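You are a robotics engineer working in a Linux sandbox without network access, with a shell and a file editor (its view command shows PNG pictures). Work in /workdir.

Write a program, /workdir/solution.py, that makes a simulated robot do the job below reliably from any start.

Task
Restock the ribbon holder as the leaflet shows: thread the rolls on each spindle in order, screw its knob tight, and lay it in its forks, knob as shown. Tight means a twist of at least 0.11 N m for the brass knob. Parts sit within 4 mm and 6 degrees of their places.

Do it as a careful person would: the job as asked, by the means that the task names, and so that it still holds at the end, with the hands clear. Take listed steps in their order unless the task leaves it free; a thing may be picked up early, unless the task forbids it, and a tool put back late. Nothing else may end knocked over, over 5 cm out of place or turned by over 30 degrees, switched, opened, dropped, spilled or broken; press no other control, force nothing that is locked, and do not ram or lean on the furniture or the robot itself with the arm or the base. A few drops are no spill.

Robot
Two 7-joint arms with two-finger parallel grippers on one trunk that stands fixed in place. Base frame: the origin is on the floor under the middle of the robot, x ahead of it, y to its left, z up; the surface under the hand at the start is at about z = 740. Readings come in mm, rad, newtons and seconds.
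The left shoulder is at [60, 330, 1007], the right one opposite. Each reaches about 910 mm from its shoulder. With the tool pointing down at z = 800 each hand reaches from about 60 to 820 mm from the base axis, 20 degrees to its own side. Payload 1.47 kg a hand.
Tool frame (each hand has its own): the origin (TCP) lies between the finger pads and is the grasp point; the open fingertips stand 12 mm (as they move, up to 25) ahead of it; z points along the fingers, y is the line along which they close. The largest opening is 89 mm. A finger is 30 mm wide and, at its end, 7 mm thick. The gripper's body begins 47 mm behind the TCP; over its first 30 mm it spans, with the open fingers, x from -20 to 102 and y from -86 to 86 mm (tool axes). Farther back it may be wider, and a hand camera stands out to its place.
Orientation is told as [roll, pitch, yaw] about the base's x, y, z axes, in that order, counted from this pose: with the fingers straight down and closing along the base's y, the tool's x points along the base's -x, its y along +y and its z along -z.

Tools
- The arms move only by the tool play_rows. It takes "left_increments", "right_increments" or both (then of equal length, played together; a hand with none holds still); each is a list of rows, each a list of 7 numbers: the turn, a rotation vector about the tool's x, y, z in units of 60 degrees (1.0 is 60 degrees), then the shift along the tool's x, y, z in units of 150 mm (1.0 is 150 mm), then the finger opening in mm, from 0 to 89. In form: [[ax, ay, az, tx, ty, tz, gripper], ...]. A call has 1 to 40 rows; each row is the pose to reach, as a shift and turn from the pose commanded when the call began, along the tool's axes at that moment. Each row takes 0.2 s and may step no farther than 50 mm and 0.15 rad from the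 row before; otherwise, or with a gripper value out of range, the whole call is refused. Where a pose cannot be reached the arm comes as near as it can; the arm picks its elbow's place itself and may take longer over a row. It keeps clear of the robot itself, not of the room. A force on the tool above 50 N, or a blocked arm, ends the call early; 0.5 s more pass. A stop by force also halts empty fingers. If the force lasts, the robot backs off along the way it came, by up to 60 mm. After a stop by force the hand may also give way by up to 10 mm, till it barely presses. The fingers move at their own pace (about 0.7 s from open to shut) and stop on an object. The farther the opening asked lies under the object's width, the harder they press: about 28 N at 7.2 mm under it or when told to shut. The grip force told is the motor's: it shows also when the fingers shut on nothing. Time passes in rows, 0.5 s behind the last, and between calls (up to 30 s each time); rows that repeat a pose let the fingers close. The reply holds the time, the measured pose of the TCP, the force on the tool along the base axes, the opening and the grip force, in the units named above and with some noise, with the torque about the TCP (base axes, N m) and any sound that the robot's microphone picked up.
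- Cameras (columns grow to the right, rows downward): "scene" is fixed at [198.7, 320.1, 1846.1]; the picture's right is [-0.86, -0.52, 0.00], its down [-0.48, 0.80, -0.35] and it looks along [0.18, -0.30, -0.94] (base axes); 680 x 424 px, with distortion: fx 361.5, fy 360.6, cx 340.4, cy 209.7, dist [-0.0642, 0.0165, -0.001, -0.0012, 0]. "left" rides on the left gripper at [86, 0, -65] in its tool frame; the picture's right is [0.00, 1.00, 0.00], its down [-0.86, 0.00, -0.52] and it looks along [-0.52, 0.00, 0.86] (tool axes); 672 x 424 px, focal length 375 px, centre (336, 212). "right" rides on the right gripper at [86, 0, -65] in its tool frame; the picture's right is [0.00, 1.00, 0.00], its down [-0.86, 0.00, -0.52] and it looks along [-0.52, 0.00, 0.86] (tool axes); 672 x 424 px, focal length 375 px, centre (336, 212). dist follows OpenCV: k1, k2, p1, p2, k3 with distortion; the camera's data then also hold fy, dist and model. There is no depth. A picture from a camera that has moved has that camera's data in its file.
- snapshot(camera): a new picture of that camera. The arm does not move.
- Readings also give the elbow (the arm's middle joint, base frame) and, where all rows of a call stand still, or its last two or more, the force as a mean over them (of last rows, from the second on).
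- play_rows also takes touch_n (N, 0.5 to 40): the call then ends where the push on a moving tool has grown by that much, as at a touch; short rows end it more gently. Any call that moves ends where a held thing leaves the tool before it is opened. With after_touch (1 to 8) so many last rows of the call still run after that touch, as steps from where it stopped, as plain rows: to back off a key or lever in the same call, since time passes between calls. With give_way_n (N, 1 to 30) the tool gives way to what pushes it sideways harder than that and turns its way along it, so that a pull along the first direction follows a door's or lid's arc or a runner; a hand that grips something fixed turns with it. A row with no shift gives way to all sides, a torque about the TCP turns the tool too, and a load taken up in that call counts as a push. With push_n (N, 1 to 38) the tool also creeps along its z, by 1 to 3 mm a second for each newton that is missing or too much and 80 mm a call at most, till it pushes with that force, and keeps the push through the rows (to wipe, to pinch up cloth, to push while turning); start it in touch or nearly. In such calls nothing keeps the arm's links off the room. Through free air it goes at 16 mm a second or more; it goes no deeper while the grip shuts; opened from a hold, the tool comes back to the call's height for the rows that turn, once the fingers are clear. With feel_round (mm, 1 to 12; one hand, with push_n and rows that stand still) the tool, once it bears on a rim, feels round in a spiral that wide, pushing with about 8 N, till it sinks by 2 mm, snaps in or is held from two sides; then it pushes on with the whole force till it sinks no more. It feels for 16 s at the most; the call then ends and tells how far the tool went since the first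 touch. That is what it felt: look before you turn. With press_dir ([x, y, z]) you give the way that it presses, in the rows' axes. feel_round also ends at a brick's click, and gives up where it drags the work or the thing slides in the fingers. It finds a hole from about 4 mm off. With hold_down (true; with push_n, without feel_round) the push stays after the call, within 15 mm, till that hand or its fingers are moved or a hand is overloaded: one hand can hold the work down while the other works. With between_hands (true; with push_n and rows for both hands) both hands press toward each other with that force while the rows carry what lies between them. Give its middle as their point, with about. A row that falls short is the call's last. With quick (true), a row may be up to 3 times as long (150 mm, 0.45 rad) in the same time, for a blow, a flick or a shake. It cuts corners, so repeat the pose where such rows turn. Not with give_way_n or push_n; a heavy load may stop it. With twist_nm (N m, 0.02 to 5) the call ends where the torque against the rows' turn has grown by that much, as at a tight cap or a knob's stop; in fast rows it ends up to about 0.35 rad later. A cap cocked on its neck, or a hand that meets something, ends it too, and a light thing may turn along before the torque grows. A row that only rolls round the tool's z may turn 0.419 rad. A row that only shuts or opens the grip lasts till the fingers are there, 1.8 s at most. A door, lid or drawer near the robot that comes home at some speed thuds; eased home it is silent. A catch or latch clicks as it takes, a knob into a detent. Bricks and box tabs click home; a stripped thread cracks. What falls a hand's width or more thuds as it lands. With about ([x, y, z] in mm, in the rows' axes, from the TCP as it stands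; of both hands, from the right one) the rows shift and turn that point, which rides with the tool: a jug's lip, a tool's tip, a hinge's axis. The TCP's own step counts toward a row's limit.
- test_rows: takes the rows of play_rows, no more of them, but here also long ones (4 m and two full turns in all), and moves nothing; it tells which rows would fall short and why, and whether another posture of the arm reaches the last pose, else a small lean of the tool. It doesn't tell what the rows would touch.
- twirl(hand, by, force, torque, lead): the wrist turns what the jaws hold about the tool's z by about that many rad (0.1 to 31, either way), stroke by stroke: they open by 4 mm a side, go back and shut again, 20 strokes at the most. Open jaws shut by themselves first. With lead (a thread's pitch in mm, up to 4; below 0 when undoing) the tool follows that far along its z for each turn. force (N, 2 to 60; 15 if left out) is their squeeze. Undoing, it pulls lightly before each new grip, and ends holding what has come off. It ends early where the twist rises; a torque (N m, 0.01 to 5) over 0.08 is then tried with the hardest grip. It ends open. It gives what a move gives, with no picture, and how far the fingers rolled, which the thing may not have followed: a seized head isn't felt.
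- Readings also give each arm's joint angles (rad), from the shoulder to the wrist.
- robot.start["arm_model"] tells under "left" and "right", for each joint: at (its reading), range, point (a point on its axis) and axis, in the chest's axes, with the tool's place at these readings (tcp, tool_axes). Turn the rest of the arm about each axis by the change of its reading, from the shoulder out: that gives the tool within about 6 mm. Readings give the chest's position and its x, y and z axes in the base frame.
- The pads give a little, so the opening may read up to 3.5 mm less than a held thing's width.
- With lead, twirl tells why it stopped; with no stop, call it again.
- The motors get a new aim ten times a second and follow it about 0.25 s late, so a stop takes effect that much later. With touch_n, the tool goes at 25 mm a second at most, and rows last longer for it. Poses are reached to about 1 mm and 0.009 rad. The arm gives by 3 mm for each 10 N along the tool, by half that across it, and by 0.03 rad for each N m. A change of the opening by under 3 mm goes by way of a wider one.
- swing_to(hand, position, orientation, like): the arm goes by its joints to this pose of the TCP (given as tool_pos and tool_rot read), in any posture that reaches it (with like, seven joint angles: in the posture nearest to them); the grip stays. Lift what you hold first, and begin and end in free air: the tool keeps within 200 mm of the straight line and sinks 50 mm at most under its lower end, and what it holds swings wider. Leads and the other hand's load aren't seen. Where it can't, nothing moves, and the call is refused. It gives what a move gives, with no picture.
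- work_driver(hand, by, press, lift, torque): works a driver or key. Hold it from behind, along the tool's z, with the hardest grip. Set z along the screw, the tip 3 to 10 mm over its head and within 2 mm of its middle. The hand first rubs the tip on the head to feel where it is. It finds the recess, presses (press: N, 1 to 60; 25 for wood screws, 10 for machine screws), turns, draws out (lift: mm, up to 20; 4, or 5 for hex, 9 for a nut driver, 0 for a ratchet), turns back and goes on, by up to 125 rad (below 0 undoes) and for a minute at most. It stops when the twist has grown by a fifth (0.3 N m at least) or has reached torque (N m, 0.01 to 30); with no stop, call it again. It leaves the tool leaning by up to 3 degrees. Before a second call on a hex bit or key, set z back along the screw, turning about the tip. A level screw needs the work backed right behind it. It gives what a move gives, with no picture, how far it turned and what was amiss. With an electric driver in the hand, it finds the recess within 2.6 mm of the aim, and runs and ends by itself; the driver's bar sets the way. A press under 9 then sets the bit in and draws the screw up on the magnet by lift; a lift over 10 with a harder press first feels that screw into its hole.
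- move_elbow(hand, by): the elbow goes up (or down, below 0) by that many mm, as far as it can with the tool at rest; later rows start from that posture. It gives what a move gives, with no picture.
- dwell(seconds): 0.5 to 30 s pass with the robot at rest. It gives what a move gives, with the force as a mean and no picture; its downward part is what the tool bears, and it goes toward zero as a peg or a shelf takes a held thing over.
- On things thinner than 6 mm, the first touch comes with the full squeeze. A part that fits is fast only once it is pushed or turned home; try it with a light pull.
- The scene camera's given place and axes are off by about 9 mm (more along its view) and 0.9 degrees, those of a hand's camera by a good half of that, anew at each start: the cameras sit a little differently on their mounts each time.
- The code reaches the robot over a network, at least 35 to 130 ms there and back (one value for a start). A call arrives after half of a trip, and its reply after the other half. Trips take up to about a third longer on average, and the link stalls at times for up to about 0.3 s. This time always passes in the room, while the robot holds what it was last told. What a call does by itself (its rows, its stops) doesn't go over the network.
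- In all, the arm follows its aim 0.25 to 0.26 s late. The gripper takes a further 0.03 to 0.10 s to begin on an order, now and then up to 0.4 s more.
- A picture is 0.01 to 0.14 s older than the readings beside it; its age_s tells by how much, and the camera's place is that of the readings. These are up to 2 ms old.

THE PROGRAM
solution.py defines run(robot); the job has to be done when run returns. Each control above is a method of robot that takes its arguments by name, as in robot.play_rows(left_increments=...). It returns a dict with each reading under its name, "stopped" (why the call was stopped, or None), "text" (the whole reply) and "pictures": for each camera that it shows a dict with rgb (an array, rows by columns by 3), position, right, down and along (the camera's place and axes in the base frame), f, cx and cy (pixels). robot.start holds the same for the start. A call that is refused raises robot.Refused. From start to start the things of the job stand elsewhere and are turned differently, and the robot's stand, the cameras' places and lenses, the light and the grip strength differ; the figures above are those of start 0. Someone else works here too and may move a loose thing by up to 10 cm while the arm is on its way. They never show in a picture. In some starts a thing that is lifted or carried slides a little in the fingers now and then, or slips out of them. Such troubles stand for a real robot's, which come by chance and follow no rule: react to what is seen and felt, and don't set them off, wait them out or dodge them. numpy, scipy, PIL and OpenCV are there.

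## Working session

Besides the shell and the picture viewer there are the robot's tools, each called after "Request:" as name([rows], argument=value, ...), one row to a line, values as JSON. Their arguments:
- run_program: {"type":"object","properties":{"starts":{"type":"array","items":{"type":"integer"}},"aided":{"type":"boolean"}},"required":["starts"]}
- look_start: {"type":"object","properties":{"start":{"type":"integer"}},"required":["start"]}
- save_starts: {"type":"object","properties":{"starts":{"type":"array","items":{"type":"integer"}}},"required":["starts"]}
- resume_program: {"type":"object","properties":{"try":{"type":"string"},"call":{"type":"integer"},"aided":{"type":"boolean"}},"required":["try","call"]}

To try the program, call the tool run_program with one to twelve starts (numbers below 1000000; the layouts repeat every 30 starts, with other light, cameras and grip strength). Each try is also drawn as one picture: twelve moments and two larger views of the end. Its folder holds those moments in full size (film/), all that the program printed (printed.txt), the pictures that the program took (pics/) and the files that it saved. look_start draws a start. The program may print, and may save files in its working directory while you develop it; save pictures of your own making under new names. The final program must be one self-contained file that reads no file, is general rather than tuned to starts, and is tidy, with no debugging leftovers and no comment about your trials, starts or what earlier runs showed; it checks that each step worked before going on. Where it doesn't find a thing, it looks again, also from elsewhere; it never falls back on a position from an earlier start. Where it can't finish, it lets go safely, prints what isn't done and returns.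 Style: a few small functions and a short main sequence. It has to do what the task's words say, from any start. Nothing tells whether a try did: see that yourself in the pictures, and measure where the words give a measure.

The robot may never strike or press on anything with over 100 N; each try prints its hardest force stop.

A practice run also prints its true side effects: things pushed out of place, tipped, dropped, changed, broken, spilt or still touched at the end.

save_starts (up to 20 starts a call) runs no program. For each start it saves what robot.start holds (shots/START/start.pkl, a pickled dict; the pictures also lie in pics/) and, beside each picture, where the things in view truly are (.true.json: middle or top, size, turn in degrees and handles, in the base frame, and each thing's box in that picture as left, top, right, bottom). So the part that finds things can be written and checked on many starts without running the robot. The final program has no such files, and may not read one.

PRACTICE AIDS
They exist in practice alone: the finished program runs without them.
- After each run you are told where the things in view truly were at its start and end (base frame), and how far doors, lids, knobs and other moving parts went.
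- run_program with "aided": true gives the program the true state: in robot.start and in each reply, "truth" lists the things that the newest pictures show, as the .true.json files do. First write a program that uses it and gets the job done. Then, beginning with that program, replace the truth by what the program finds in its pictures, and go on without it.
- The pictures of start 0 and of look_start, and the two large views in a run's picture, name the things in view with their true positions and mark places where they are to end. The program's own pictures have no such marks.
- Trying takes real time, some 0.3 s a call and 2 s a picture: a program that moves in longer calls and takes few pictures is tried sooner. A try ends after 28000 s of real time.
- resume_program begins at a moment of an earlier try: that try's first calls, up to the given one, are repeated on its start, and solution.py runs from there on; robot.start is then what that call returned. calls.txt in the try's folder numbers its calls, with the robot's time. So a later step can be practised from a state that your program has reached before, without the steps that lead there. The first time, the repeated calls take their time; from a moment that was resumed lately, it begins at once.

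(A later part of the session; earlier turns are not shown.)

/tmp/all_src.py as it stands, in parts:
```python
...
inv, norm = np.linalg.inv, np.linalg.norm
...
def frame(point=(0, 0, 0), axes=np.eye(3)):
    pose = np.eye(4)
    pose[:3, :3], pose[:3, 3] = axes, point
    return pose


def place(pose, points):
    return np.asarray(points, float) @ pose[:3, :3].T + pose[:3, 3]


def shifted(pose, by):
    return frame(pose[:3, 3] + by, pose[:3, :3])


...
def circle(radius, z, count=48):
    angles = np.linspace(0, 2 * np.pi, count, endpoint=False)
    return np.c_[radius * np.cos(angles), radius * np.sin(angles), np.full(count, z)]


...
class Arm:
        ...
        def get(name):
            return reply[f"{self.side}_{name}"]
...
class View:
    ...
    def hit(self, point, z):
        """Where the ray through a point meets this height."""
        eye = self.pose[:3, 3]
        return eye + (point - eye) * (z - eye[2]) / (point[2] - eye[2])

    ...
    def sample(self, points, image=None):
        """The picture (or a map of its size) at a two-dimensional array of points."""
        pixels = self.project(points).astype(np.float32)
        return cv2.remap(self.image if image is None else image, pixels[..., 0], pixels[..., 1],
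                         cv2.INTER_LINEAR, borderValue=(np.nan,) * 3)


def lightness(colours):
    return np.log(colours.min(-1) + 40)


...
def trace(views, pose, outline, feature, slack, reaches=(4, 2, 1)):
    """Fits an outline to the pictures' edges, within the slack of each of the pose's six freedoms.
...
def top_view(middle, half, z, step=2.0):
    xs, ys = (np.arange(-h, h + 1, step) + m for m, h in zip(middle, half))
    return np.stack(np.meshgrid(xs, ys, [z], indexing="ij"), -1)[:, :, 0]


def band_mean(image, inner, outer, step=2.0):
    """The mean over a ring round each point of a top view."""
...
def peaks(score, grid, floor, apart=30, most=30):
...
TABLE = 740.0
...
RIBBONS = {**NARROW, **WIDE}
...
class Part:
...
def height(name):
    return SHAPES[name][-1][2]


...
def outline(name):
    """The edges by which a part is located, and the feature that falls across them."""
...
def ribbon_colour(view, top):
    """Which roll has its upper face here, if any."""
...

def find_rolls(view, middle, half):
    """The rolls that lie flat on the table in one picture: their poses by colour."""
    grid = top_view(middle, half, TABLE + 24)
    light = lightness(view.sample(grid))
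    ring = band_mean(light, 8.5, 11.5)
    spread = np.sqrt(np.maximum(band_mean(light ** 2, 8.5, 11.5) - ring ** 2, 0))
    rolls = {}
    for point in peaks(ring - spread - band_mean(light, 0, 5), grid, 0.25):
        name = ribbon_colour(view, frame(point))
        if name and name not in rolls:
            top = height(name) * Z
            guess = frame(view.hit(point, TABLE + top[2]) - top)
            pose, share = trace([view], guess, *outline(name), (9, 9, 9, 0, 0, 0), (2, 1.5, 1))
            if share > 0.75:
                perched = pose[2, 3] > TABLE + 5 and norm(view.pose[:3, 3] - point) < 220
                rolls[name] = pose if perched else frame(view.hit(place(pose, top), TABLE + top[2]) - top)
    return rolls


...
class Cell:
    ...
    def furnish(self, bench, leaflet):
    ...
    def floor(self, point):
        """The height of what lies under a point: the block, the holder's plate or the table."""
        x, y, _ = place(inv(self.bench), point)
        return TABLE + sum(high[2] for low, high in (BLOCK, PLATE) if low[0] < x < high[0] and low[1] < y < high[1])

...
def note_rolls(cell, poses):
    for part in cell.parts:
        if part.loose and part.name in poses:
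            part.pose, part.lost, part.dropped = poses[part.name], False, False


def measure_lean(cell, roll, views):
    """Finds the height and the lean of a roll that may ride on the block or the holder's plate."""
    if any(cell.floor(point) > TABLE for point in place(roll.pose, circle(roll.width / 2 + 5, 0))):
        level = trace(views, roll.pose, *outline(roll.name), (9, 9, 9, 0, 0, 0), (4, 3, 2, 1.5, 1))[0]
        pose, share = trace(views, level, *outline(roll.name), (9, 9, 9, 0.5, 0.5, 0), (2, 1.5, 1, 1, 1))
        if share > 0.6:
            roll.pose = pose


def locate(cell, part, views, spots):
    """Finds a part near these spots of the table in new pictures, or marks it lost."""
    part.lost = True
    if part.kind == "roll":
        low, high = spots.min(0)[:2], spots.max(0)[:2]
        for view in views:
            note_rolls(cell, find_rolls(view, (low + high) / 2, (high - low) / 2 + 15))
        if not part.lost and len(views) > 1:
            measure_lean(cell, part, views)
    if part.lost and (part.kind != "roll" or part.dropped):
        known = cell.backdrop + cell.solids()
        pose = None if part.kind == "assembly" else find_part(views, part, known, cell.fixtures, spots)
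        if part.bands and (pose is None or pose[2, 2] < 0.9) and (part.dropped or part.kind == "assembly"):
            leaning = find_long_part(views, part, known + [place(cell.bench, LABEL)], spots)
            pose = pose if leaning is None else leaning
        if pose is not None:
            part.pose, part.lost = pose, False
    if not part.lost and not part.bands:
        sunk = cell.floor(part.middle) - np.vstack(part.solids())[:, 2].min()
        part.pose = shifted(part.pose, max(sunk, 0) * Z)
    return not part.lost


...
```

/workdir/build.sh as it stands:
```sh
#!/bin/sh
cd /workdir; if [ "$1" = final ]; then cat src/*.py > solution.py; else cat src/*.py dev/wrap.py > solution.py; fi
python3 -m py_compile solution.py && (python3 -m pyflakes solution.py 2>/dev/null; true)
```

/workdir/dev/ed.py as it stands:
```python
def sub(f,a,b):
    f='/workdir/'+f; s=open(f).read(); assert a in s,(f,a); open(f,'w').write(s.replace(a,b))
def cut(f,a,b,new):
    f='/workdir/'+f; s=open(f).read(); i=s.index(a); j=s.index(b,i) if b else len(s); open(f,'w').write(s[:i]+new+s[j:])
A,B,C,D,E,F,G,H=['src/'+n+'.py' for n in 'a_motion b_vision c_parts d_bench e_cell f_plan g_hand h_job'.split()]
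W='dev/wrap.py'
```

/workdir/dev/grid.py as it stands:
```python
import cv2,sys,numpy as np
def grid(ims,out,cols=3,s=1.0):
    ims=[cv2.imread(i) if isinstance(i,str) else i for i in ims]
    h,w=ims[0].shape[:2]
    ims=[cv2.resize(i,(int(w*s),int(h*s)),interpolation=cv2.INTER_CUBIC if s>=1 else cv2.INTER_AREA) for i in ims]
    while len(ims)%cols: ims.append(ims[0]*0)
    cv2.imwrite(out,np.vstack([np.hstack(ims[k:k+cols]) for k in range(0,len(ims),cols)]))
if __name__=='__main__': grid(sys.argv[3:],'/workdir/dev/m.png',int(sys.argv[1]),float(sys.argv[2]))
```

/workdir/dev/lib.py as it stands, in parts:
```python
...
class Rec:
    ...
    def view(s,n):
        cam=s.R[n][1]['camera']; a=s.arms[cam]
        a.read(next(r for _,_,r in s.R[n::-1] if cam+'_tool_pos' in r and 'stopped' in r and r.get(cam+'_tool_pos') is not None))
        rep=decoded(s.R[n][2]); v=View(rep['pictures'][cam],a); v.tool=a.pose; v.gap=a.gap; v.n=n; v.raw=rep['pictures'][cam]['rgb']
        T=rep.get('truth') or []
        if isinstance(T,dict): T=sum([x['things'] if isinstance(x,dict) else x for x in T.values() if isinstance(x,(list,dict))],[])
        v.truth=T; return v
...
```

```bash
cd /workdir/dev; cat > g8.py <<'EOF'
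from lib import *
for run,(a,b),name,c in [('041_start242',(96,131),'red',[569,236,755]),('041_start238',(129,147),'red',[527,110,755]),('041_start238',(255,275),'yellow',[526,122,757])]:
    r=Rec(run); c=np.array(c,float)
    for n in r.who:
        if not a<n<=b: continue
        v=r.view(n); grid=top_view(c[:2],(20,20),TABLE+24); light=lightness(v.sample(grid)); ring=band_mean(light,8.5,11.5)
        spread=np.sqrt(np.maximum(band_mean(light**2,8.5,11.5)-ring**2,0)); sc=ring-spread-band_mean(light,0,5); P=peaks(sc,grid,-1,30,1)
        if not P: continue
        top=height(name)*Z; g=frame(v.hit(P[0],TABLE+top[2])-top)
        p,s=trace([v],g,*outline(name),(9,9,9,0,0,0),(2,1.5,1)); s2=trace([v],p,*outline(name),(9,9,9,.5,.5,0),(2,1.5,1))[1]
        print(run[-3:],n,r.who[n].split('<')[2],'peak %.2f'%np.nanmax(sc),ribbon_colour(v,frame(P[0])),'%.2f %.2f'%(s,s2),[(t['centre'],t['tilt']) for t in v.truth if norm(np.array(t['centre'])-c)<15][:1])
EOF
timeout 200 python3 g8.py
```

```text
242 97 look_at peak 1.04 red 0.73 0.70 [([569.0, 236.0, 754.0], 9)]
242 99 look_at peak 1.06 red 0.70 0.68 [([569.0, 236.0, 754.0], 9)]
242 101 look_at peak 0.90 red 0.88 0.76 [([569.0, 236.0, 754.0], 9)]
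242 103 look_at peak 1.01 red 0.70 0.95 [([569.0, 236.0, 754.0], 9)]
242 106 confirm peak 1.03 red 0.72 0.81 [([569.0, 236.0, 754.0], 9)]
242 108 confirm peak 0.92 red 0.73 0.71 [([569.0, 236.0, 754.0], 9)]
242 110 look_at peak 1.05 red 0.69 0.68 [([569.0, 236.0, 754.0], 9)]
242 112 look_at peak 0.87 red 0.96 0.73 [([569.0, 236.0, 754.0], 9)]
242 114 look_at peak 1.02 red 0.65 0.89 [([569.0, 236.0, 754.0], 9)]
242 117 confirm peak 1.02 red 0.64 0.75 [([569.0, 236.0, 754.0], 9)]
242 119 confirm peak 0.89 red 0.74 0.73 [([569.0, 236.0, 754.0], 9)]
242 121 look_at peak 1.03 red 0.65 0.64 [([569.0, 236.0, 754.0], 9)]
242 123 look_at peak 0.85 red 0.94 0.73 [([569.0, 236.0, 754.0], 9)]
242 125 look_at peak 0.99 red 0.73 0.93 [([569.0, 236.0, 754.0], 9)]
242 128 confirm peak 1.02 red 0.71 0.82 [([569.0, 236.0, 754.0], 9)]
242 130 confirm peak 0.91 red 0.71 0.69 [([569.0, 236.0, 754.0], 9)]
238 131 look_at peak 0.97 red 0.59 0.54 [([528.0, 109.0, 755.0], 11)]
238 133 look_at peak 0.84 red 0.69 0.67 [([528.0, 109.0, 755.0], 11)]
238 135 look_at peak 0.86 red 0.65 0.65 [([528.0, 109.0, 755.0], 11)]
238 138 confirm peak 0.93 red 0.69 0.68 [([528.0, 109.0, 755.0], 11)]
238 140 confirm peak 0.92 red 0.74 0.74 [([528.0, 109.0, 755.0], 11)]
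238 142 look_at peak 0.96 red 0.61 0.56 [([528.0, 109.0, 755.0], 11)]
238 144 look_at peak 0.81 red 0.72 0.72 [([528.0, 109.0, 755.0], 11)]
238 146 look_at peak 0.86 red 0.65 0.68 [([528.0, 109.0, 755.0], 11)]
238 256 confirm peak 0.86 yellow 0.75 0.67 [([527.0, 123.0, 755.0], 11)]
238 258 confirm peak 0.85 yellow 0.77 0.75 [([527.0, 123.0, 755.0], 11)]
238 261 confirm peak 0.86 yellow 0.59 0.71 [([527.0, 123.0, 755.0], 11)]
238 263 confirm peak 0.88 yellow 0.74 0.74 [([527.0, 123.0, 755.0], 11)]
238 265 look_at peak 0.86 yellow 1.00 0.56 [([527.0, 123.0, 755.0], 11)]
238 267 look_at peak 0.72 yellow 0.77 0.62 [([527.0, 123.0, 755.0], 11)]
238 269 look_at peak 0.79 yellow 0.89 0.73 [([527.0, 123.0, 755.0], 11)]
238 272 confirm peak 0.79 yellow 0.64 0.70 [([527.0, 123.0, 755.0], 11)]
238 274 confirm peak 0.85 yellow 0.72 0.72 [([527.0, 123.0, 755.0], 11)]
```

```bash
cd /workdir/dev; cat > e.py <<'EOF'
from ed import *
cut(E,'def measure_lean(','def locate(','''def find_leaning(cell, roll, views, area):
    """The pose of a roll that rides on the block or the holder's plate, from several views; None if there is none."""
    for view in views:
        seed = find_rolls(view, *area, 0.5).get(roll.name)
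        if seed is not None and any(cell.floor(point) > TABLE for point in place(seed, circle(roll.width / 2 + 5, 0))):
            level = trace(views, seed, *outline(roll.name), (9, 9, 9, 0, 0, 0), (4, 3, 2, 1.5, 1))[0]
            pose, share = trace(views, level, *outline(roll.name), (9, 9, 9, 0.5, 0.5, 0), (2, 1.5, 1, 1, 1))
            if share > 0.5 and pose[2, 2] > 0.85:
                return pose
    return None


''')
sub(E,'''        for view in views:
            note_rolls(cell, find_rolls(view, (low + high) / 2, (high - low) / 2 + 15))
        if not part.lost and len(views) > 1:
            measure_lean(cell, part, views)
''','''        area = (low + high) / 2, (high - low) / 2 + 15
        for view in views:
            note_rolls(cell, find_rolls(view, *area))
        pose = find_leaning(cell, part, views, area) if len(views) > 1 else None
        if pose is not None:
            part.pose, part.lost = pose, False
''')
sub(C,'def find_rolls(view, middle, half):','def find_rolls(view, middle, half, least_share=0.75):')
sub(C,'            if share > 0.75:','            if share > least_share:')
EOF
python3 e.py; cat > g9.py <<'EOF'
from lib import *
from multiprocessing import Pool
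def one(run):
    r=Rec(run); cell=r.cell; B=r.arms['left'].bench; cell.furnish(B,shifted(B,380*X)); out=[]; ns=[]; E=[]; seen=set(); fp=0; G=0
    for l in r.log:
        if ' snapshot ' in l and ('seek' in l or 'confirm' in l): ns.append(int(l.split()[0]))
        elif l.strip().startswith('locate'):
            name=l.split()[1]
            if name in RIBBONS and 1<len(ns)<4:
                V=[r.view(n) for n in ns]; T=[t for v in V for t in v.truth if 'roll' in t['name']]; area=(place(B,[80,0,0])[:2],(170,190)); G+=1
                cands=set(sum([list(find_rolls(v,*area,.5)) for v in V],[]))
                for nm in cands:
                    P=find_leaning(cell,Part(nm),V,area)
                    if P is None: continue
                    m=place(P,height(nm)/2*Z); t=min(T,key=lambda t:norm(m-t['centre'])); e=norm(m-t['centre']); loc=place(inv(B),m)
                    on=min(norm(place(inv(B),t['centre'])[:2]-[0,y]) for y in(55,-55))<6
                    if nm==name: E.append(e)
                    if e>4 and (nm==name or not on): out.append(f"{run[-3:]} {ns[0]} {nm}{'*' if nm==name else ''} {loc} err {m-t['centre']} tilt {np.degrees(np.arccos(P[2,2])):.0f}/{t['tilt']}")
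            ns=[]
    return '\n'.join(out[:12]+[f'{run} groups {G} found {len(E)} median {np.median(E or [0]):.1f}'])
if __name__=='__main__': print(*Pool(2).map(one,['041_start238','041_start240','041_start242','040_start236','040_start237','040_start239','040_start243'],1),sep='\n')
EOF
time timeout 240 python3 g9.py
```

```text
041_start238 groups 28 found 22 median 2.4
041_start240 groups 19 found 16 median 1.2
242 418 pink* [  52.9 -117.8   18.8] err [-5.3 -0.5 -0.2] tilt 15/11
242 426 pink* [  52.9 -120.    22.4] err [-5.3 -2.7  3.4] tilt 15/11
041_start242 groups 47 found 38 median 1.3
236 264 yellow [49.3 81.9 29.1] err [ 1.5  4.5 10.1] tilt 22/157
040_start236 groups 15 found 6 median 2.2
040_start237 groups 14 found 3 median 2.0
040_start239 groups 18 found 8 median 1.5
040_start243 groups 15 found 5 median 1.5
real	0m11.857s
user	0m20.930s
sys	0m0.723s
```

```bash
cd /workdir; ./build.sh final; cp solution.py old/final_042.py; cp -r src old/src_042; awk 'length>120' solution.py | wc -l; diff old/final_038.py solution.py; grep -n "open(\|pickle\|truth\|print(" solution.py
```

```text
0
472c472
< def find_rolls(view, middle, half):
---
> def find_rolls(view, middle, half, least_share=0.75):
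485c485
<             if share > 0.75:
---
>             if share > least_share:
820a821,832
> def find_leaning(cell, roll, views, area):
>     """The pose of a roll that rides on the block or the holder's plate, from several views; None if there is none."""
>     for view in views:
>         seed = find_rolls(view, *area, 0.5).get(roll.name)
>         if seed is not None and any(cell.floor(point) > TABLE for point in place(seed, circle(roll.width / 2 + 5, 0))):
>             level = trace(views, seed, *outline(roll.name), (9, 9, 9, 0, 0, 0), (4, 3, 2, 1.5, 1))[0]
>             pose, share = trace(views, level, *outline(roll.name), (9, 9, 9, 0.5, 0.5, 0), (2, 1.5, 1, 1, 1))
>             if share > 0.5 and pose[2, 2] > 0.85:
>                 return pose
>     return None
> 
> 
825a838
>         area = (low + high) / 2, (high - low) / 2 + 15
827c840,843
<             note_rolls(cell, find_rolls(view, (low + high) / 2, (high - low) / 2 + 15))
---
>             note_rolls(cell, find_rolls(view, *area))
>         pose = find_leaning(cell, part, views, area) if len(views) > 1 else None
>         if pose is not None:
>             part.pose, part.lost = pose, False
867c883
< # turned round as it lies, and how far the grip may be moved along a long part and back from it.
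---
> # turned round as it lies, and how far the grip may be moved along it and back from it.
870c886,887
< NUDGES = {"spindle": [(0, 0), (-40, 2), (-80, 2)], "assembly": [(along, 8) for along in (0, -20, 20, -40, 40)]}
---
> NUDGES = {"spindle": [(0, 0), (-40, 2), (-80, 2)], "assembly": [(along, 8) for along in (0, -20, 20, -40, 40)],
>           "roll": [(0, 0), (4, 0), (1, 7)]}
877c894
<     z = low + 15 * abs(sine) if abs(tilt) <= 90 or part.kind in NUDGES else part.height - 2 - 15 * abs(sine)
---
>     z = low + 15 * abs(sine) if abs(tilt) <= 90 or part.bands else part.height - 2 - 15 * abs(sine)
1068,1069c1085,1086
<     if part.standing and part.kind == "roll" and pose[2, 2] < -0.5:
<         return [approach(arm, part, pose)]
---
>     if part.kind == "roll":
>         return [approach(arm, part, pose)] if part.pose[2, 2] > 0.998 and pose[2, 2] < -0.5 else []
1118c1135,1136
<     if not -5 < arm.gap - part.width < 2:
---
>     if not -5 < arm.gap - part.width < (2 if part.bands else 7):
>         arm.blocked.append(pose)
1126a1145,1146
>     if arm.gap > part.width + 2:
>         raise Mishap(f"the {part.name} sits askew in the fingers")
1240:        print("While letting go:", mishap)
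1256:            print(f"{step.__name__}: {mishap}")
1555:        print(f"Stopped: {reason}. Not in place:", ", ".join(part.name for part in cell.parts if part.loose))
```

Request:
run_program(starts=[155,156,157,158,159,160,161,162,163,164,165,166])

```text
start 155: the program ran to its end; ended at 1057 s after 388 calls; force stops 0; side effects: none; picture: runs/042_start155/film.png
truly, at the start (base frame, mm): silver spindle middle [505.0, 93.0, 831.0], turned -170.0 degrees; narrow ribbon roll middle [385.0, 14.0, 750.0], turned 73.0 degrees; narrow ribbon roll middle [391.0, 343.0, 750.0], turned 106.0 degrees; narrow ribbon roll middle [536.0, 274.0, 750.0], turned 128.0 degrees; narrow ribbon roll middle [508.0, 175.0, 750.0], turned -37.0 degrees; narrow ribbon roll middle [372.0, 219.0, 750.0], turned -147.0 degrees; narrow ribbon roll middle [367.0, 105.0, 750.0], turned 16.0 degrees; narrow ribbon roll middle [666.0, 277.0, 750.0], turned 180.0 degrees; silver spindle middle [377.0, -117.0, 831.0], turned 88.0 degrees; wide ribbon roll middle [414.0, -360.0, 754.0], turned 176.0 degrees; wide ribbon roll middle [461.0, -204.0, 754.0], turned -113.0 degrees; wide ribbon roll middle [674.0, -368.0, 754.0], turned -29.0 degrees; wide ribbon roll middle [625.0, -249.0, 754.0], turned 173.0 degrees; wide ribbon roll middle [513.0, -362.0, 754.0], turned 43.0 degrees; brass knob middle [642.0, 206.0, 756.0], turned -2.0 degrees; brass knob middle [529.0, -104.0, 756.0], turned 59.0 degrees
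truly, at the end (base frame, mm): silver spindle middle [581.0, -21.0, 798.0], turned 180.0 degrees; narrow ribbon roll middle [581.0, 32.0, 796.0], turned 0.0 degrees; narrow ribbon roll middle [581.0, 13.0, 796.0], turned 0.0 degrees; narrow ribbon roll middle [581.0, -7.0, 796.0], turned 0.0 degrees; narrow ribbon roll middle [581.0, -26.0, 796.0], turned 0.0 degrees; narrow ribbon roll middle [581.0, -46.0, 796.0], turned 180.0 degrees; narrow ribbon roll middle [581.0, -66.0, 796.0], turned 0.0 degrees; narrow ribbon roll middle [581.0, -85.0, 796.0], turned 180.0 degrees; silver spindle middle [660.0, -21.0, 838.0], turned 0.0 degrees; wide ribbon roll middle [660.0, 29.0, 836.0], turned -180.0 degrees; wide ribbon roll middle [660.0, 1.0, 836.0], turned -180.0 degrees; wide ribbon roll middle [660.0, -27.0, 836.0], turned -180.0 degrees; wide ribbon roll middle [660.0, -55.0, 836.0], turned 0.0 degrees; wide ribbon roll middle [660.0, -83.0, 836.0], turned 0.0 degrees; brass knob middle [581.0, -118.0, 798.0], turned 0.0 degrees; brass knob middle [660.0, -118.0, 838.0], turned 0.0 degrees

start 156: the program ran to its end; ended at 1152 s after 453 calls; force stops 0; side effects: none; picture: runs/042_start156/film.png
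truly, at the start (base frame, mm): silver spindle middle [671.0, 153.0, 831.0], turned 5.0 degrees; narrow ribbon roll middle [434.0, 354.0, 750.0], turned -143.0 degrees; narrow ribbon roll middle [420.0, 504.0, 750.0], turned 72.0 degrees; narrow ribbon roll middle [523.0, 258.0, 750.0], turned -83.0 degrees; narrow ribbon roll middle [511.0, 523.0, 750.0], turned 20.0 degrees; narrow ribbon roll middle [619.0, 274.0, 750.0], turned -94.0 degrees; narrow ribbon roll middle [304.0, 343.0, 750.0], turned -157.0 degrees; narrow ribbon roll middle [524.0, 372.0, 750.0], turned 60.0 degrees; silver spindle middle [363.0, 4.0, 831.0], turned -35.0 degrees; wide ribbon roll middle [374.0, -263.0, 754.0], turned -127.0 degrees; wide ribbon roll middle [338.0, -101.0, 754.0], turned 60.0 degrees; wide ribbon roll middle [499.0, -242.0, 754.0], turned 22.0 degrees; wide ribbon roll middle [427.0, -124.0, 754.0], turned -94.0 degrees; wide ribbon roll middle [528.0, -147.0, 754.0], turned 85.0 degrees; brass knob middle [343.0, 73.0, 756.0], turned 60.0 degrees; brass knob middle [340.0, -184.0, 756.0], turned -7.0 degrees
truly, at the end (base frame, mm): silver spindle middle [611.0, 79.0, 838.0], turned 180.0 degrees; narrow ribbon roll middle [530.0, 133.0, 796.0], turned 180.0 degrees; narrow ribbon roll middle [530.0, 113.0, 796.0], turned 0.0 degrees; narrow ribbon roll middle [530.0, 93.0, 796.0], turned 179.0 degrees; narrow ribbon roll middle [530.0, 74.0, 796.0], turned 0.0 degrees; narrow ribbon roll middle [529.0, 54.0, 796.0], turned 180.0 degrees; narrow ribbon roll middle [529.0, 33.0, 796.0], turned 180.0 degrees; narrow ribbon roll middle [529.0, 14.0, 796.0], turned 0.0 degrees; silver spindle middle [530.0, 79.0, 798.0], turned 0.0 degrees; wide ribbon roll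 middle [611.0, 129.0, 836.0], turned 180.0 degrees; wide ribbon roll middle [611.0, 101.0, 836.0], turned 0.0 degrees; wide ribbon roll middle [611.0, 73.0, 836.0], turned 0.0 degrees; wide ribbon roll middle [611.0, 43.0, 836.0], turned 180.0 degrees; wide ribbon roll middle [611.0, 16.0, 836.0], turned 0.0 degrees; brass knob middle [529.0, -18.0, 798.0], turned 180.0 degrees; brass knob middle [611.0, -18.0, 838.0], turned 180.0 degrees
thread_roll: the brown slipped out of the fingers
screw_knob: the knob has shifted in the fingers

start 157: the program ran to its end; ended at 1069 s after 405 calls; force stops 0; side effects: none; picture: runs/042_start157/film.png
truly, at the start (base frame, mm): silver spindle middle [443.0, 359.0, 831.0], turned -22.0 degrees; narrow ribbon roll middle [639.0, 476.0, 750.0], turned -6.0 degrees; narrow ribbon roll middle [606.0, 365.0, 750.0], turned -176.0 degrees; narrow ribbon roll middle [724.0, 224.0, 750.0], turned 38.0 degrees; narrow ribbon roll middle [617.0, 207.0, 750.0], turned -19.0 degrees; narrow ribbon roll middle [854.0, 257.0, 750.0], turned -140.0 degrees; narrow ribbon roll middle [475.0, 200.0, 750.0], turned -97.0 degrees; narrow ribbon roll middle [712.0, 353.0, 750.0], turned -6.0 degrees; silver spindle middle [566.0, 281.0, 831.0], turned 108.0 degrees; wide ribbon roll middle [666.0, -379.0, 754.0], turned -117.0 degrees; wide ribbon roll middle [515.0, -191.0, 754.0], turned 46.0 degrees; wide ribbon roll middle [700.0, -276.0, 754.0], turned 112.0 degrees; wide ribbon roll middle [505.0, -318.0, 754.0], turned -149.0 degrees; wide ribbon roll middle [630.0, -135.0, 754.0], turned 2.0 degrees; brass knob middle [480.0, 424.0, 756.0], turned -109.0 degrees; brass knob middle [441.0, -61.0,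 756.0], turned 21.0 degrees
truly, at the end (base frame, mm): silver spindle middle [761.0, 30.0, 838.0], turned 0.0 degrees; narrow ribbon roll middle [679.0, 83.0, 796.0], turned 0.0 degrees; narrow ribbon roll middle [679.0, 64.0, 796.0], turned -180.0 degrees; narrow ribbon roll middle [679.0, 44.0, 796.0], turned 0.0 degrees; narrow ribbon roll middle [679.0, 25.0, 796.0], turned -180.0 degrees; narrow ribbon roll middle [679.0, 5.0, 796.0], turned -180.0 degrees; narrow ribbon roll middle [680.0, -16.0, 796.0], turned -180.0 degrees; narrow ribbon roll middle [680.0, -36.0, 796.0], turned 1.0 degrees; silver spindle middle [679.0, 30.0, 798.0], turned 0.0 degrees; wide ribbon roll middle [761.0, 80.0, 836.0], turned 180.0 degrees; wide ribbon roll middle [761.0, 52.0, 836.0], turned 0.0 degrees; wide ribbon roll middle [761.0, 24.0, 836.0], turned -180.0 degrees; wide ribbon roll middle [761.0, -5.0, 836.0], turned 1.0 degrees; wide ribbon roll middle [761.0, -33.0, 836.0], turned 0.0 degrees; brass knob middle [761.0, -67.0, 838.0], turned 180.0 degrees; brass knob middle [680.0, -67.0, 798.0], turned 0.0 degrees
thread_roll: the gold slipped out of the fingers

start 158: the program ran to its end; ended at 1073 s after 411 calls; force stops 0; side effects: none; picture: runs/042_start158/film.png
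truly, at the start (base frame, mm): silver spindle middle [410.0, -220.0, 831.0], turned -143.0 degrees; narrow ribbon roll middle [440.0, 350.0, 750.0], turned 31.0 degrees; narrow ribbon roll middle [643.0, 273.0, 750.0], turned 5.0 degrees; narrow ribbon roll middle [582.0, 478.0, 750.0], turned -18.0 degrees; narrow ribbon roll middle [613.0, 130.0, 750.0], turned -97.0 degrees; narrow ribbon roll middle [699.0, 182.0, 750.0], turned -150.0 degrees; narrow ribbon roll middle [529.0, 303.0, 750.0], turned 73.0 degrees; narrow ribbon roll middle [496.0, 210.0, 750.0], turned 91.0 degrees; silver spindle middle [434.0, -423.0, 831.0], turned 146.0 degrees; wide ribbon roll middle [659.0, -280.0, 754.0], turned -5.0 degrees; wide ribbon roll middle [422.0, 70.0, 754.0], turned 143.0 degrees; wide ribbon roll middle [756.0, -185.0, 754.0], turned -60.0 degrees; wide ribbon roll middle [488.0, -324.0, 754.0], turned -78.0 degrees; wide ribbon roll middle [494.0, -206.0, 754.0], turned -164.0 degrees; brass knob middle [575.0, -47.0, 756.0], turned 157.0 degrees; brass knob middle [440.0, -45.0, 756.0], turned -42.0 degrees
truly, at the end (base frame, mm): silver spindle middle [631.0, -21.0, 798.0], turned 180.0 degrees; narrow ribbon roll middle [631.0, 33.0, 796.0], turned 180.0 degrees; narrow ribbon roll middle [631.0, 14.0, 796.0], turned 0.0 degrees; narrow ribbon roll middle [630.0, -6.0, 796.0], turned 180.0 degrees; narrow ribbon roll middle [630.0, -26.0, 796.0], turned 180.0 degrees; narrow ribbon roll middle [631.0, -45.0, 796.0], turned 180.0 degrees; narrow ribbon roll middle [630.0, -66.0, 796.0], turned 0.0 degrees; narrow ribbon roll middle [631.0, -85.0, 796.0], turned 0.0 degrees; silver spindle middle [710.0, -19.0, 838.0], turned -179.0 degrees; wide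 ribbon roll middle [710.0, 31.0, 836.0], turned 0.0 degrees; wide ribbon roll middle [710.0, 3.0, 836.0], turned 0.0 degrees; wide ribbon roll middle [710.0, -25.0, 836.0], turned -180.0 degrees; wide ribbon roll middle [710.0, -56.0, 836.0], turned -180.0 degrees; wide ribbon roll middle [711.0, -84.0, 836.0], turned -180.0 degrees; brass knob middle [711.0, -116.0, 838.0], turned -180.0 degrees; brass knob middle [630.0, -118.0, 798.0], turned 180.0 degrees

start 159: the program ran to its end; ended at 1074 s after 394 calls; force stops 0; side effects: none; picture: runs/042_start159/film.png
truly, at the start (base frame, mm): silver spindle middle [459.0, 247.0, 831.0], turned -172.0 degrees; narrow ribbon roll middle [623.0, 558.0, 750.0], turned 153.0 degrees; narrow ribbon roll middle [441.0, 503.0, 750.0], turned -164.0 degrees; narrow ribbon roll middle [435.0, 102.0, 750.0], turned -131.0 degrees; narrow ribbon roll middle [572.0, 278.0, 750.0], turned -122.0 degrees; narrow ribbon roll middle [475.0, 325.0, 750.0], turned -117.0 degrees; narrow ribbon roll middle [472.0, 419.0, 750.0], turned -172.0 degrees; narrow ribbon roll middle [615.0, 382.0, 750.0], turned 42.0 degrees; silver spindle middle [621.0, -278.0, 831.0], turned -130.0 degrees; wide ribbon roll middle [733.0, -211.0, 754.0], turned 63.0 degrees; wide ribbon roll middle [555.0, -41.0, 754.0], turned 53.0 degrees; wide ribbon roll middle [812.0, -78.0, 754.0], turned -7.0 degrees; wide ribbon roll middle [505.0, -151.0, 754.0], turned -22.0 degrees; wide ribbon roll middle [698.0, -83.0, 754.0], turned -104.0 degrees; brass knob middle [413.0, 585.0, 756.0], turned 64.0 degrees; brass knob middle [465.0, -74.0, 756.0], turned -120.0 degrees
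truly, at the end (base frame, mm): silver spindle middle [631.0, 130.0, 798.0], turned -180.0 degrees; narrow ribbon roll middle [631.0, 184.0, 796.0], turned 0.0 degrees; narrow ribbon roll middle [631.0, 164.0, 796.0], turned -180.0 degrees; narrow ribbon roll middle [631.0, 145.0, 796.0], turned -180.0 degrees; narrow ribbon roll middle [631.0, 125.0, 796.0], turned -180.0 degrees; narrow ribbon roll middle [631.0, 105.0, 796.0], turned -180.0 degrees; narrow ribbon roll middle [631.0, 85.0, 796.0], turned -180.0 degrees; narrow ribbon roll middle [631.0, 65.0, 796.0], turned 0.0 degrees; silver spindle middle [711.0, 129.0, 838.0], turned 1.0 degrees; wide ribbon roll middle [710.0, 178.0, 836.0], turned -179.0 degrees; wide ribbon roll middle [711.0, 150.0, 836.0], turned 0.0 degrees; wide ribbon roll middle [711.0, 123.0, 836.0], turned 1.0 degrees; wide ribbon roll middle [711.0, 95.0, 836.0], turned 0.0 degrees; wide ribbon roll middle [711.0, 67.0, 836.0], turned 179.0 degrees; brass knob middle [711.0, 31.0, 838.0], turned 0.0 degrees; brass knob middle [631.0, 33.0, 798.0], turned 180.0 degrees

start 160: the program ran to its end; ended at 1043 s after 382 calls; force stops 0; side effects: none; picture: runs/042_start160/film.png
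truly, at the start (base frame, mm): silver spindle middle [665.0, 264.0, 831.0], turned -10.0 degrees; narrow ribbon roll middle [449.0, 360.0, 750.0], turned 70.0 degrees; narrow ribbon roll middle [599.0, 167.0, 750.0], turned 13.0 degrees; narrow ribbon roll middle [575.0, 381.0, 750.0], turned -4.0 degrees; narrow ribbon roll middle [450.0, 258.0, 750.0], turned -112.0 degrees; narrow ribbon roll middle [667.0, 454.0, 750.0], turned 41.0 degrees; narrow ribbon roll middle [560.0, 251.0, 750.0], turned -143.0 degrees; narrow ribbon roll middle [774.0, 204.0, 750.0], turned 141.0 degrees; silver spindle middle [414.0, -64.0, 831.0], turned 124.0 degrees; wide ribbon roll middle [580.0, -290.0, 754.0], turned 143.0 degrees; wide ribbon roll middle [430.0, -287.0, 754.0], turned -65.0 degrees; wide ribbon roll middle [559.0, -182.0, 754.0], turned -110.0 degrees; wide ribbon roll middle [746.0, -150.0, 754.0], turned 61.0 degrees; wide ribbon roll middle [448.0, -192.0, 754.0], turned -107.0 degrees; brass knob middle [444.0, 40.0, 756.0], turned -96.0 degrees; brass knob middle [466.0, 157.0, 756.0], turned 94.0 degrees
truly, at the end (base frame, mm): silver spindle middle [710.0, 31.0, 838.0], turned 0.0 degrees; narrow ribbon roll middle [630.0, 82.0, 796.0], turned -179.0 degrees; narrow ribbon roll middle [630.0, 62.0, 796.0], turned 0.0 degrees; narrow ribbon roll middle [630.0, 42.0, 796.0], turned 0.0 degrees; narrow ribbon roll middle [630.0, 23.0, 796.0], turned 179.0 degrees; narrow ribbon roll middle [630.0, 3.0, 796.0], turned 0.0 degrees; narrow ribbon roll middle [630.0, -16.0, 796.0], turned 180.0 degrees; narrow ribbon roll middle [630.0, -36.0, 796.0], turned 180.0 degrees; silver spindle middle [630.0, 28.0, 798.0], turned -180.0 degrees; wide ribbon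 roll middle [709.0, 81.0, 836.0], turned -180.0 degrees; wide ribbon roll middle [710.0, 53.0, 836.0], turned 0.0 degrees; wide ribbon roll middle [709.0, 25.0, 836.0], turned -180.0 degrees; wide ribbon roll middle [710.0, -5.0, 836.0], turned 0.0 degrees; wide ribbon roll middle [710.0, -33.0, 836.0], turned -180.0 degrees; brass knob middle [710.0, -66.0, 838.0], turned -180.0 degrees; brass knob middle [630.0, -69.0, 798.0], turned 180.0 degrees
thread_roll: the fingers did not close on the orange

start 161: the program ran to its end; ended at 1042 s after 378 calls; force stops 0; side effects: none; picture: runs/042_start161/film.png
truly, at the start (base frame, mm): silver spindle middle [663.0, -147.0, 831.0], turned 62.0 degrees; narrow ribbon roll middle [600.0, 326.0, 750.0], turned 11.0 degrees; narrow ribbon roll middle [497.0, 244.0, 750.0], turned -54.0 degrees; narrow ribbon roll middle [483.0, 453.0, 750.0], turned -167.0 degrees; narrow ribbon roll middle [594.0, 233.0, 750.0], turned 105.0 degrees; narrow ribbon roll middle [805.0, 204.0, 750.0], turned -88.0 degrees; narrow ribbon roll middle [418.0, 81.0, 750.0], turned -26.0 degrees; narrow ribbon roll middle [686.0, 239.0, 750.0], turned -2.0 degrees; silver spindle middle [520.0, -35.0, 835.0], turned -90.0 degrees; wide ribbon roll middle [568.0, -278.0, 754.0], turned -89.0 degrees; wide ribbon roll middle [450.0, -141.0, 754.0], turned -94.0 degrees; wide ribbon roll middle [516.0, -368.0, 754.0], turned -22.0 degrees; wide ribbon roll middle [423.0, -47.0, 754.0], turned 22.0 degrees; wide ribbon roll middle [575.0, -156.0, 754.0], turned -83.0 degrees; brass knob middle [580.0, -53.0, 756.0], turned -66.0 degrees; brass knob middle [384.0, -136.0, 756.0], turned -100.0 degrees
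truly, at the end (base frame, mm): silver spindle middle [630.0, 28.0, 798.0], turned -1.0 degrees; narrow ribbon roll middle [630.0, 82.0, 796.0], turned 0.0 degrees; narrow ribbon roll middle [630.0, 62.0, 796.0], turned 180.0 degrees; narrow ribbon roll middle [630.0, 43.0, 796.0], turned 180.0 degrees; narrow ribbon roll middle [631.0, 23.0, 796.0], turned -180.0 degrees; narrow ribbon roll middle [630.0, 3.0, 796.0], turned 180.0 degrees; narrow ribbon roll middle [630.0, -16.0, 796.0], turned 0.0 degrees; narrow ribbon roll middle [630.0, -36.0, 796.0], turned 0.0 degrees; silver spindle middle [710.0, 29.0, 838.0], turned -179.0 degrees; wide ribbon roll middle [709.0, 78.0, 836.0], turned -179.0 degrees; wide ribbon roll middle [710.0, 51.0, 836.0], turned -179.0 degrees; wide ribbon roll middle [710.0, 23.0, 836.0], turned -179.0 degrees; wide ribbon roll middle [710.0, -5.0, 836.0], turned -179.0 degrees; wide ribbon roll middle [710.0, -33.0, 836.0], turned -180.0 degrees; brass knob middle [711.0, -68.0, 838.0], turned -179.0 degrees; brass knob middle [630.0, -69.0, 798.0], turned 180.0 degrees
thread_roll: the green slipped out of the fingers

start 162: the program ran to its end; ended at 1038 s after 384 calls; force stops 0; side effects: none; picture: runs/042_start162/film.png
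truly, at the start (base frame, mm): silver spindle middle [371.0, 100.0, 831.0], turned 54.0 degrees; narrow ribbon roll middle [474.0, 390.0, 750.0], turned -61.0 degrees; narrow ribbon roll middle [581.0, 568.0, 750.0], turned 101.0 degrees; narrow ribbon roll middle [377.0, 375.0, 750.0], turned -176.0 degrees; narrow ribbon roll middle [371.0, 275.0, 750.0], turned -84.0 degrees; narrow ribbon roll middle [725.0, 415.0, 750.0], turned -143.0 degrees; narrow ribbon roll middle [488.0, 303.0, 750.0], turned 170.0 degrees; narrow ribbon roll middle [402.0, 514.0, 750.0], turned 5.0 degrees; silver spindle middle [688.0, 293.0, 831.0], turned -134.0 degrees; wide ribbon roll middle [570.0, -212.0, 754.0], turned 14.0 degrees; wide ribbon roll middle [459.0, -55.0, 754.0], turned 154.0 degrees; wide ribbon roll middle [457.0, -150.0, 754.0], turned 76.0 degrees; wide ribbon roll middle [500.0, -308.0, 754.0], turned -168.0 degrees; wide ribbon roll middle [630.0, -114.0, 754.0], turned 6.0 degrees; brass knob middle [585.0, 314.0, 756.0], turned 171.0 degrees; brass knob middle [530.0, 124.0, 756.0], turned -58.0 degrees
truly, at the end (base frame, mm): silver spindle middle [580.0, 129.0, 798.0], turned 0.0 degrees; narrow ribbon roll middle [580.0, 183.0, 796.0], turned 1.0 degrees; narrow ribbon roll middle [579.0, 164.0, 796.0], turned 0.0 degrees; narrow ribbon roll middle [580.0, 144.0, 796.0], turned 180.0 degrees; narrow ribbon roll middle [579.0, 124.0, 796.0], turned 0.0 degrees; narrow ribbon roll middle [580.0, 105.0, 796.0], turned 180.0 degrees; narrow ribbon roll middle [579.0, 84.0, 796.0], turned 180.0 degrees; narrow ribbon roll middle [579.0, 65.0, 796.0], turned 0.0 degrees; silver spindle middle [661.0, 130.0, 838.0], turned 180.0 degrees; wide ribbon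 roll middle [661.0, 180.0, 836.0], turned 0.0 degrees; wide ribbon roll middle [661.0, 152.0, 836.0], turned 1.0 degrees; wide ribbon roll middle [661.0, 124.0, 836.0], turned -180.0 degrees; wide ribbon roll middle [661.0, 95.0, 836.0], turned 0.0 degrees; wide ribbon roll middle [661.0, 67.0, 836.0], turned 0.0 degrees; brass knob middle [579.0, 32.0, 798.0], turned 180.0 degrees; brass knob middle [661.0, 33.0, 838.0], turned 180.0 degrees

start 163: the program ran to its end; ended at 993 s after 364 calls; force stops 0; side effects: none; picture: runs/042_start163/film.png
truly, at the start (base frame, mm): silver spindle middle [484.0, 178.0, 831.0], turned 168.0 degrees; narrow ribbon roll middle [583.0, 483.0, 750.0], turned 142.0 degrees; narrow ribbon roll middle [710.0, 400.0, 750.0], turned -95.0 degrees; narrow ribbon roll middle [717.0, 240.0, 750.0], turned 178.0 degrees; narrow ribbon roll middle [510.0, 370.0, 750.0], turned -31.0 degrees; narrow ribbon roll middle [687.0, 312.0, 750.0], turned 0.0 degrees; narrow ribbon roll middle [578.0, 243.0, 750.0], turned -165.0 degrees; narrow ribbon roll middle [471.0, 90.0, 750.0], turned 52.0 degrees; silver spindle middle [570.0, 15.0, 835.0], turned -90.0 degrees; wide ribbon roll middle [708.0, -172.0, 754.0], turned 43.0 degrees; wide ribbon roll middle [483.0, -162.0, 754.0], turned 4.0 degrees; wide ribbon roll middle [726.0, -278.0, 754.0], turned -95.0 degrees; wide ribbon roll middle [591.0, -295.0, 754.0], turned 36.0 degrees; wide ribbon roll middle [583.0, -112.0, 754.0], turned 22.0 degrees; brass knob middle [792.0, 299.0, 756.0], turned -143.0 degrees; brass knob middle [477.0, -67.0, 756.0], turned 24.0 degrees
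truly, at the end (base frame, mm): silver spindle middle [679.0, 80.0, 798.0], turned -180.0 degrees; narrow ribbon roll middle [680.0, 134.0, 796.0], turned 180.0 degrees; narrow ribbon roll middle [680.0, 114.0, 796.0], turned 180.0 degrees; narrow ribbon roll middle [679.0, 94.0, 796.0], turned 180.0 degrees; narrow ribbon roll middle [680.0, 75.0, 796.0], turned 0.0 degrees; narrow ribbon roll middle [679.0, 55.0, 796.0], turned 0.0 degrees; narrow ribbon roll middle [679.0, 34.0, 796.0], turned 180.0 degrees; narrow ribbon roll middle [679.0, 14.0, 796.0], turned 0.0 degrees; silver spindle middle [760.0, 79.0, 838.0], turned -180.0 degrees; wide ribbon roll middle [760.0, 129.0, 836.0], turned 1.0 degrees; wide ribbon roll middle [760.0, 101.0, 836.0], turned 1.0 degrees; wide ribbon roll middle [761.0, 73.0, 836.0], turned -179.0 degrees; wide ribbon roll middle [761.0, 45.0, 836.0], turned 1.0 degrees; wide ribbon roll middle [761.0, 17.0, 836.0], turned 0.0 degrees; brass knob middle [761.0, -18.0, 838.0], turned -179.0 degrees; brass knob middle [679.0, -17.0, 798.0], turned 0.0 degrees

start 164: the program ran to its end; ended at 1190 s after 465 calls; force stops 0; side effects: none; picture: runs/042_start164/film.png
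truly, at the start (base frame, mm): silver spindle middle [619.0, -21.0, 831.0], turned 5.0 degrees; narrow ribbon roll middle [626.0, 406.0, 750.0], turned 110.0 degrees; narrow ribbon roll middle [735.0, 428.0, 750.0], turned 99.0 degrees; narrow ribbon roll middle [542.0, 352.0, 750.0], turned -177.0 degrees; narrow ribbon roll middle [658.0, 261.0, 750.0], turned 153.0 degrees; narrow ribbon roll middle [536.0, 630.0, 750.0], turned 151.0 degrees; narrow ribbon roll middle [493.0, 101.0, 750.0], turned 51.0 degrees; narrow ribbon roll middle [526.0, 472.0, 750.0], turned -119.0 degrees; silver spindle middle [622.0, -223.0, 831.0], turned -22.0 degrees; wide ribbon roll middle [752.0, -254.0, 754.0], turned -21.0 degrees; wide ribbon roll middle [482.0, 12.0, 754.0], turned 165.0 degrees; wide ribbon roll middle [743.0, -88.0, 754.0], turned 164.0 degrees; wide ribbon roll middle [508.0, -112.0, 754.0], turned 36.0 degrees; wide ribbon roll middle [613.0, -119.0, 754.0], turned -120.0 degrees; brass knob middle [457.0, 372.0, 756.0], turned -126.0 degrees; brass knob middle [438.0, 196.0, 756.0], turned 57.0 degrees
truly, at the end (base frame, mm): silver spindle middle [681.0, 129.0, 798.0], turned 0.0 degrees; narrow ribbon roll middle [681.0, 182.0, 796.0], turned 180.0 degrees; narrow ribbon roll middle [681.0, 162.0, 796.0], turned -1.0 degrees; narrow ribbon roll middle [681.0, 142.0, 796.0], turned 0.0 degrees; narrow ribbon roll middle [681.0, 122.0, 796.0], turned -179.0 degrees; narrow ribbon roll middle [681.0, 102.0, 796.0], turned 1.0 degrees; narrow ribbon roll middle [681.0, 82.0, 796.0], turned 1.0 degrees; narrow ribbon roll middle [681.0, 63.0, 796.0], turned -179.0 degrees; silver spindle middle [761.0, 128.0, 838.0], turned 0.0 degrees; wide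 ribbon roll middle [761.0, 177.0, 836.0], turned 0.0 degrees; wide ribbon roll middle [762.0, 150.0, 836.0], turned -180.0 degrees; wide ribbon roll middle [761.0, 122.0, 836.0], turned 0.0 degrees; wide ribbon roll middle [762.0, 94.0, 836.0], turned 0.0 degrees; wide ribbon roll middle [761.0, 66.0, 836.0], turned 180.0 degrees; brass knob middle [761.0, 31.0, 838.0], turned -180.0 degrees; brass knob middle [681.0, 32.0, 798.0], turned 0.0 degrees
thread_roll: the red slipped out of the fingers
lay_spindle: the assembly slipped out of the fingers

start 165: the program ran to its end; ended at 1247 s after 508 calls; force stops 5, the hardest at 57 N; side effects: none; picture: runs/042_start165/film.png
truly, at the start (base frame, mm): silver spindle middle [551.0, 209.0, 831.0], turned -164.0 degrees; narrow ribbon roll middle [631.0, 225.0, 750.0], turned -105.0 degrees; narrow ribbon roll middle [460.0, 435.0, 750.0], turned -99.0 degrees; narrow ribbon roll middle [539.0, 369.0, 750.0], turned 82.0 degrees; narrow ribbon roll middle [620.0, 465.0, 750.0], turned 165.0 degrees; narrow ribbon roll middle [746.0, 446.0, 750.0], turned 148.0 degrees; narrow ribbon roll middle [721.0, 286.0, 750.0], turned 38.0 degrees; narrow ribbon roll middle [458.0, 130.0, 750.0], turned -178.0 degrees; silver spindle middle [536.0, -174.0, 753.0], turned 164.0 degrees; wide ribbon roll middle [473.0, -136.0, 754.0], turned 101.0 degrees; wide ribbon roll middle [528.0, -319.0, 754.0], turned 178.0 degrees; wide ribbon roll middle [818.0, -89.0, 754.0], turned -147.0 degrees; wide ribbon roll middle [590.0, -153.0, 754.0], turned 93.0 degrees; wide ribbon roll middle [716.0, -191.0, 754.0], turned 117.0 degrees; brass knob middle [819.0, 307.0, 756.0], turned -60.0 degrees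; brass knob middle [681.0, -277.0, 756.0], turned -108.0 degrees
truly, at the end (base frame, mm): silver spindle middle [681.0, 79.0, 798.0], turned -180.0 degrees; narrow ribbon roll middle [680.0, 133.0, 796.0], turned 180.0 degrees; narrow ribbon roll middle [680.0, 113.0, 796.0], turned 180.0 degrees; narrow ribbon roll middle [681.0, 93.0, 796.0], turned 0.0 degrees; narrow ribbon roll middle [681.0, 74.0, 796.0], turned -179.0 degrees; narrow ribbon roll middle [681.0, 54.0, 796.0], turned -179.0 degrees; narrow ribbon roll middle [681.0, 34.0, 796.0], turned 0.0 degrees; narrow ribbon roll middle [681.0, 14.0, 796.0], turned -180.0 degrees; silver spindle middle [761.0, 79.0, 838.0], turned 0.0 degrees; wide ribbon roll middle [761.0, 128.0, 836.0], turned 0.0 degrees; wide ribbon roll middle [761.0, 100.0, 836.0], turned -180.0 degrees; wide ribbon roll middle [761.0, 73.0, 836.0], turned -180.0 degrees; wide ribbon roll middle [761.0, 45.0, 836.0], turned 0.0 degrees; wide ribbon roll middle [761.0, 17.0, 836.0], turned 0.0 degrees; brass knob middle [681.0, -18.0, 798.0], turned 0.0 degrees; brass knob middle [761.0, -19.0, 838.0], turned -180.0 degrees
lay_spindle: the spindle does not sink into its forks
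lay_spindle: the assembly has shifted in the fingers
screw_knob: the knob slipped out of the fingers

start 166: the program ran to its end; ended at 1057 s after 392 calls; force stops 0; side effects: none; picture: runs/042_start166/film.png
truly, at the start (base frame, mm): silver spindle middle [480.0, -229.0, 831.0], turned -145.0 degrees; narrow ribbon roll middle [555.0, 211.0, 750.0], turned -58.0 degrees; narrow ribbon roll middle [613.0, 317.0, 750.0], turned 76.0 degrees; narrow ribbon roll middle [709.0, 343.0, 750.0], turned -142.0 degrees; narrow ribbon roll middle [429.0, 261.0, 750.0], turned 22.0 degrees; narrow ribbon roll middle [565.0, 448.0, 750.0], turned -114.0 degrees; narrow ribbon roll middle [336.0, 164.0, 750.0], turned -150.0 degrees; narrow ribbon roll middle [448.0, 383.0, 750.0], turned 7.0 degrees; silver spindle middle [407.0, -242.0, 831.0], turned -7.0 degrees; wide ribbon roll middle [429.0, -364.0, 754.0], turned -7.0 degrees; wide ribbon roll middle [376.0, 58.0, 754.0], turned 27.0 degrees; wide ribbon roll middle [573.0, -213.0, 754.0], turned 93.0 degrees; wide ribbon roll middle [399.0, -36.0, 754.0], turned -12.0 degrees; wide ribbon roll middle [538.0, -88.0, 754.0], turned -9.0 degrees; brass knob middle [410.0, 533.0, 756.0], turned 167.0 degrees; brass knob middle [361.0, -116.0, 756.0], turned -98.0 degrees
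truly, at the end (base frame, mm): silver spindle middle [579.0, 79.0, 798.0], turned -180.0 degrees; narrow ribbon roll middle [579.0, 133.0, 796.0], turned -180.0 degrees; narrow ribbon roll middle [579.0, 113.0, 796.0], turned 0.0 degrees; narrow ribbon roll middle [579.0, 94.0, 796.0], turned 180.0 degrees; narrow ribbon roll middle [579.0, 74.0, 796.0], turned 0.0 degrees; narrow ribbon roll middle [579.0, 55.0, 796.0], turned 180.0 degrees; narrow ribbon roll middle [579.0, 35.0, 796.0], turned 0.0 degrees; narrow ribbon roll middle [579.0, 15.0, 796.0], turned 0.0 degrees; silver spindle middle [661.0, 78.0, 838.0], turned 0.0 degrees; wide ribbon roll middle [661.0, 128.0, 836.0], turned 179.0 degrees; wide ribbon roll middle [661.0, 100.0, 836.0], turned 0.0 degrees; wide ribbon roll middle [660.0, 72.0, 836.0], turned 180.0 degrees; wide ribbon roll middle [660.0, 44.0, 836.0], turned 0.0 degrees; wide ribbon roll middle [660.0, 16.0, 836.0], turned 0.0 degrees; brass knob middle [660.0, -19.0, 838.0], turned 180.0 degrees; brass knob middle [579.0, -18.0, 798.0], turned -1.0 degrees
```

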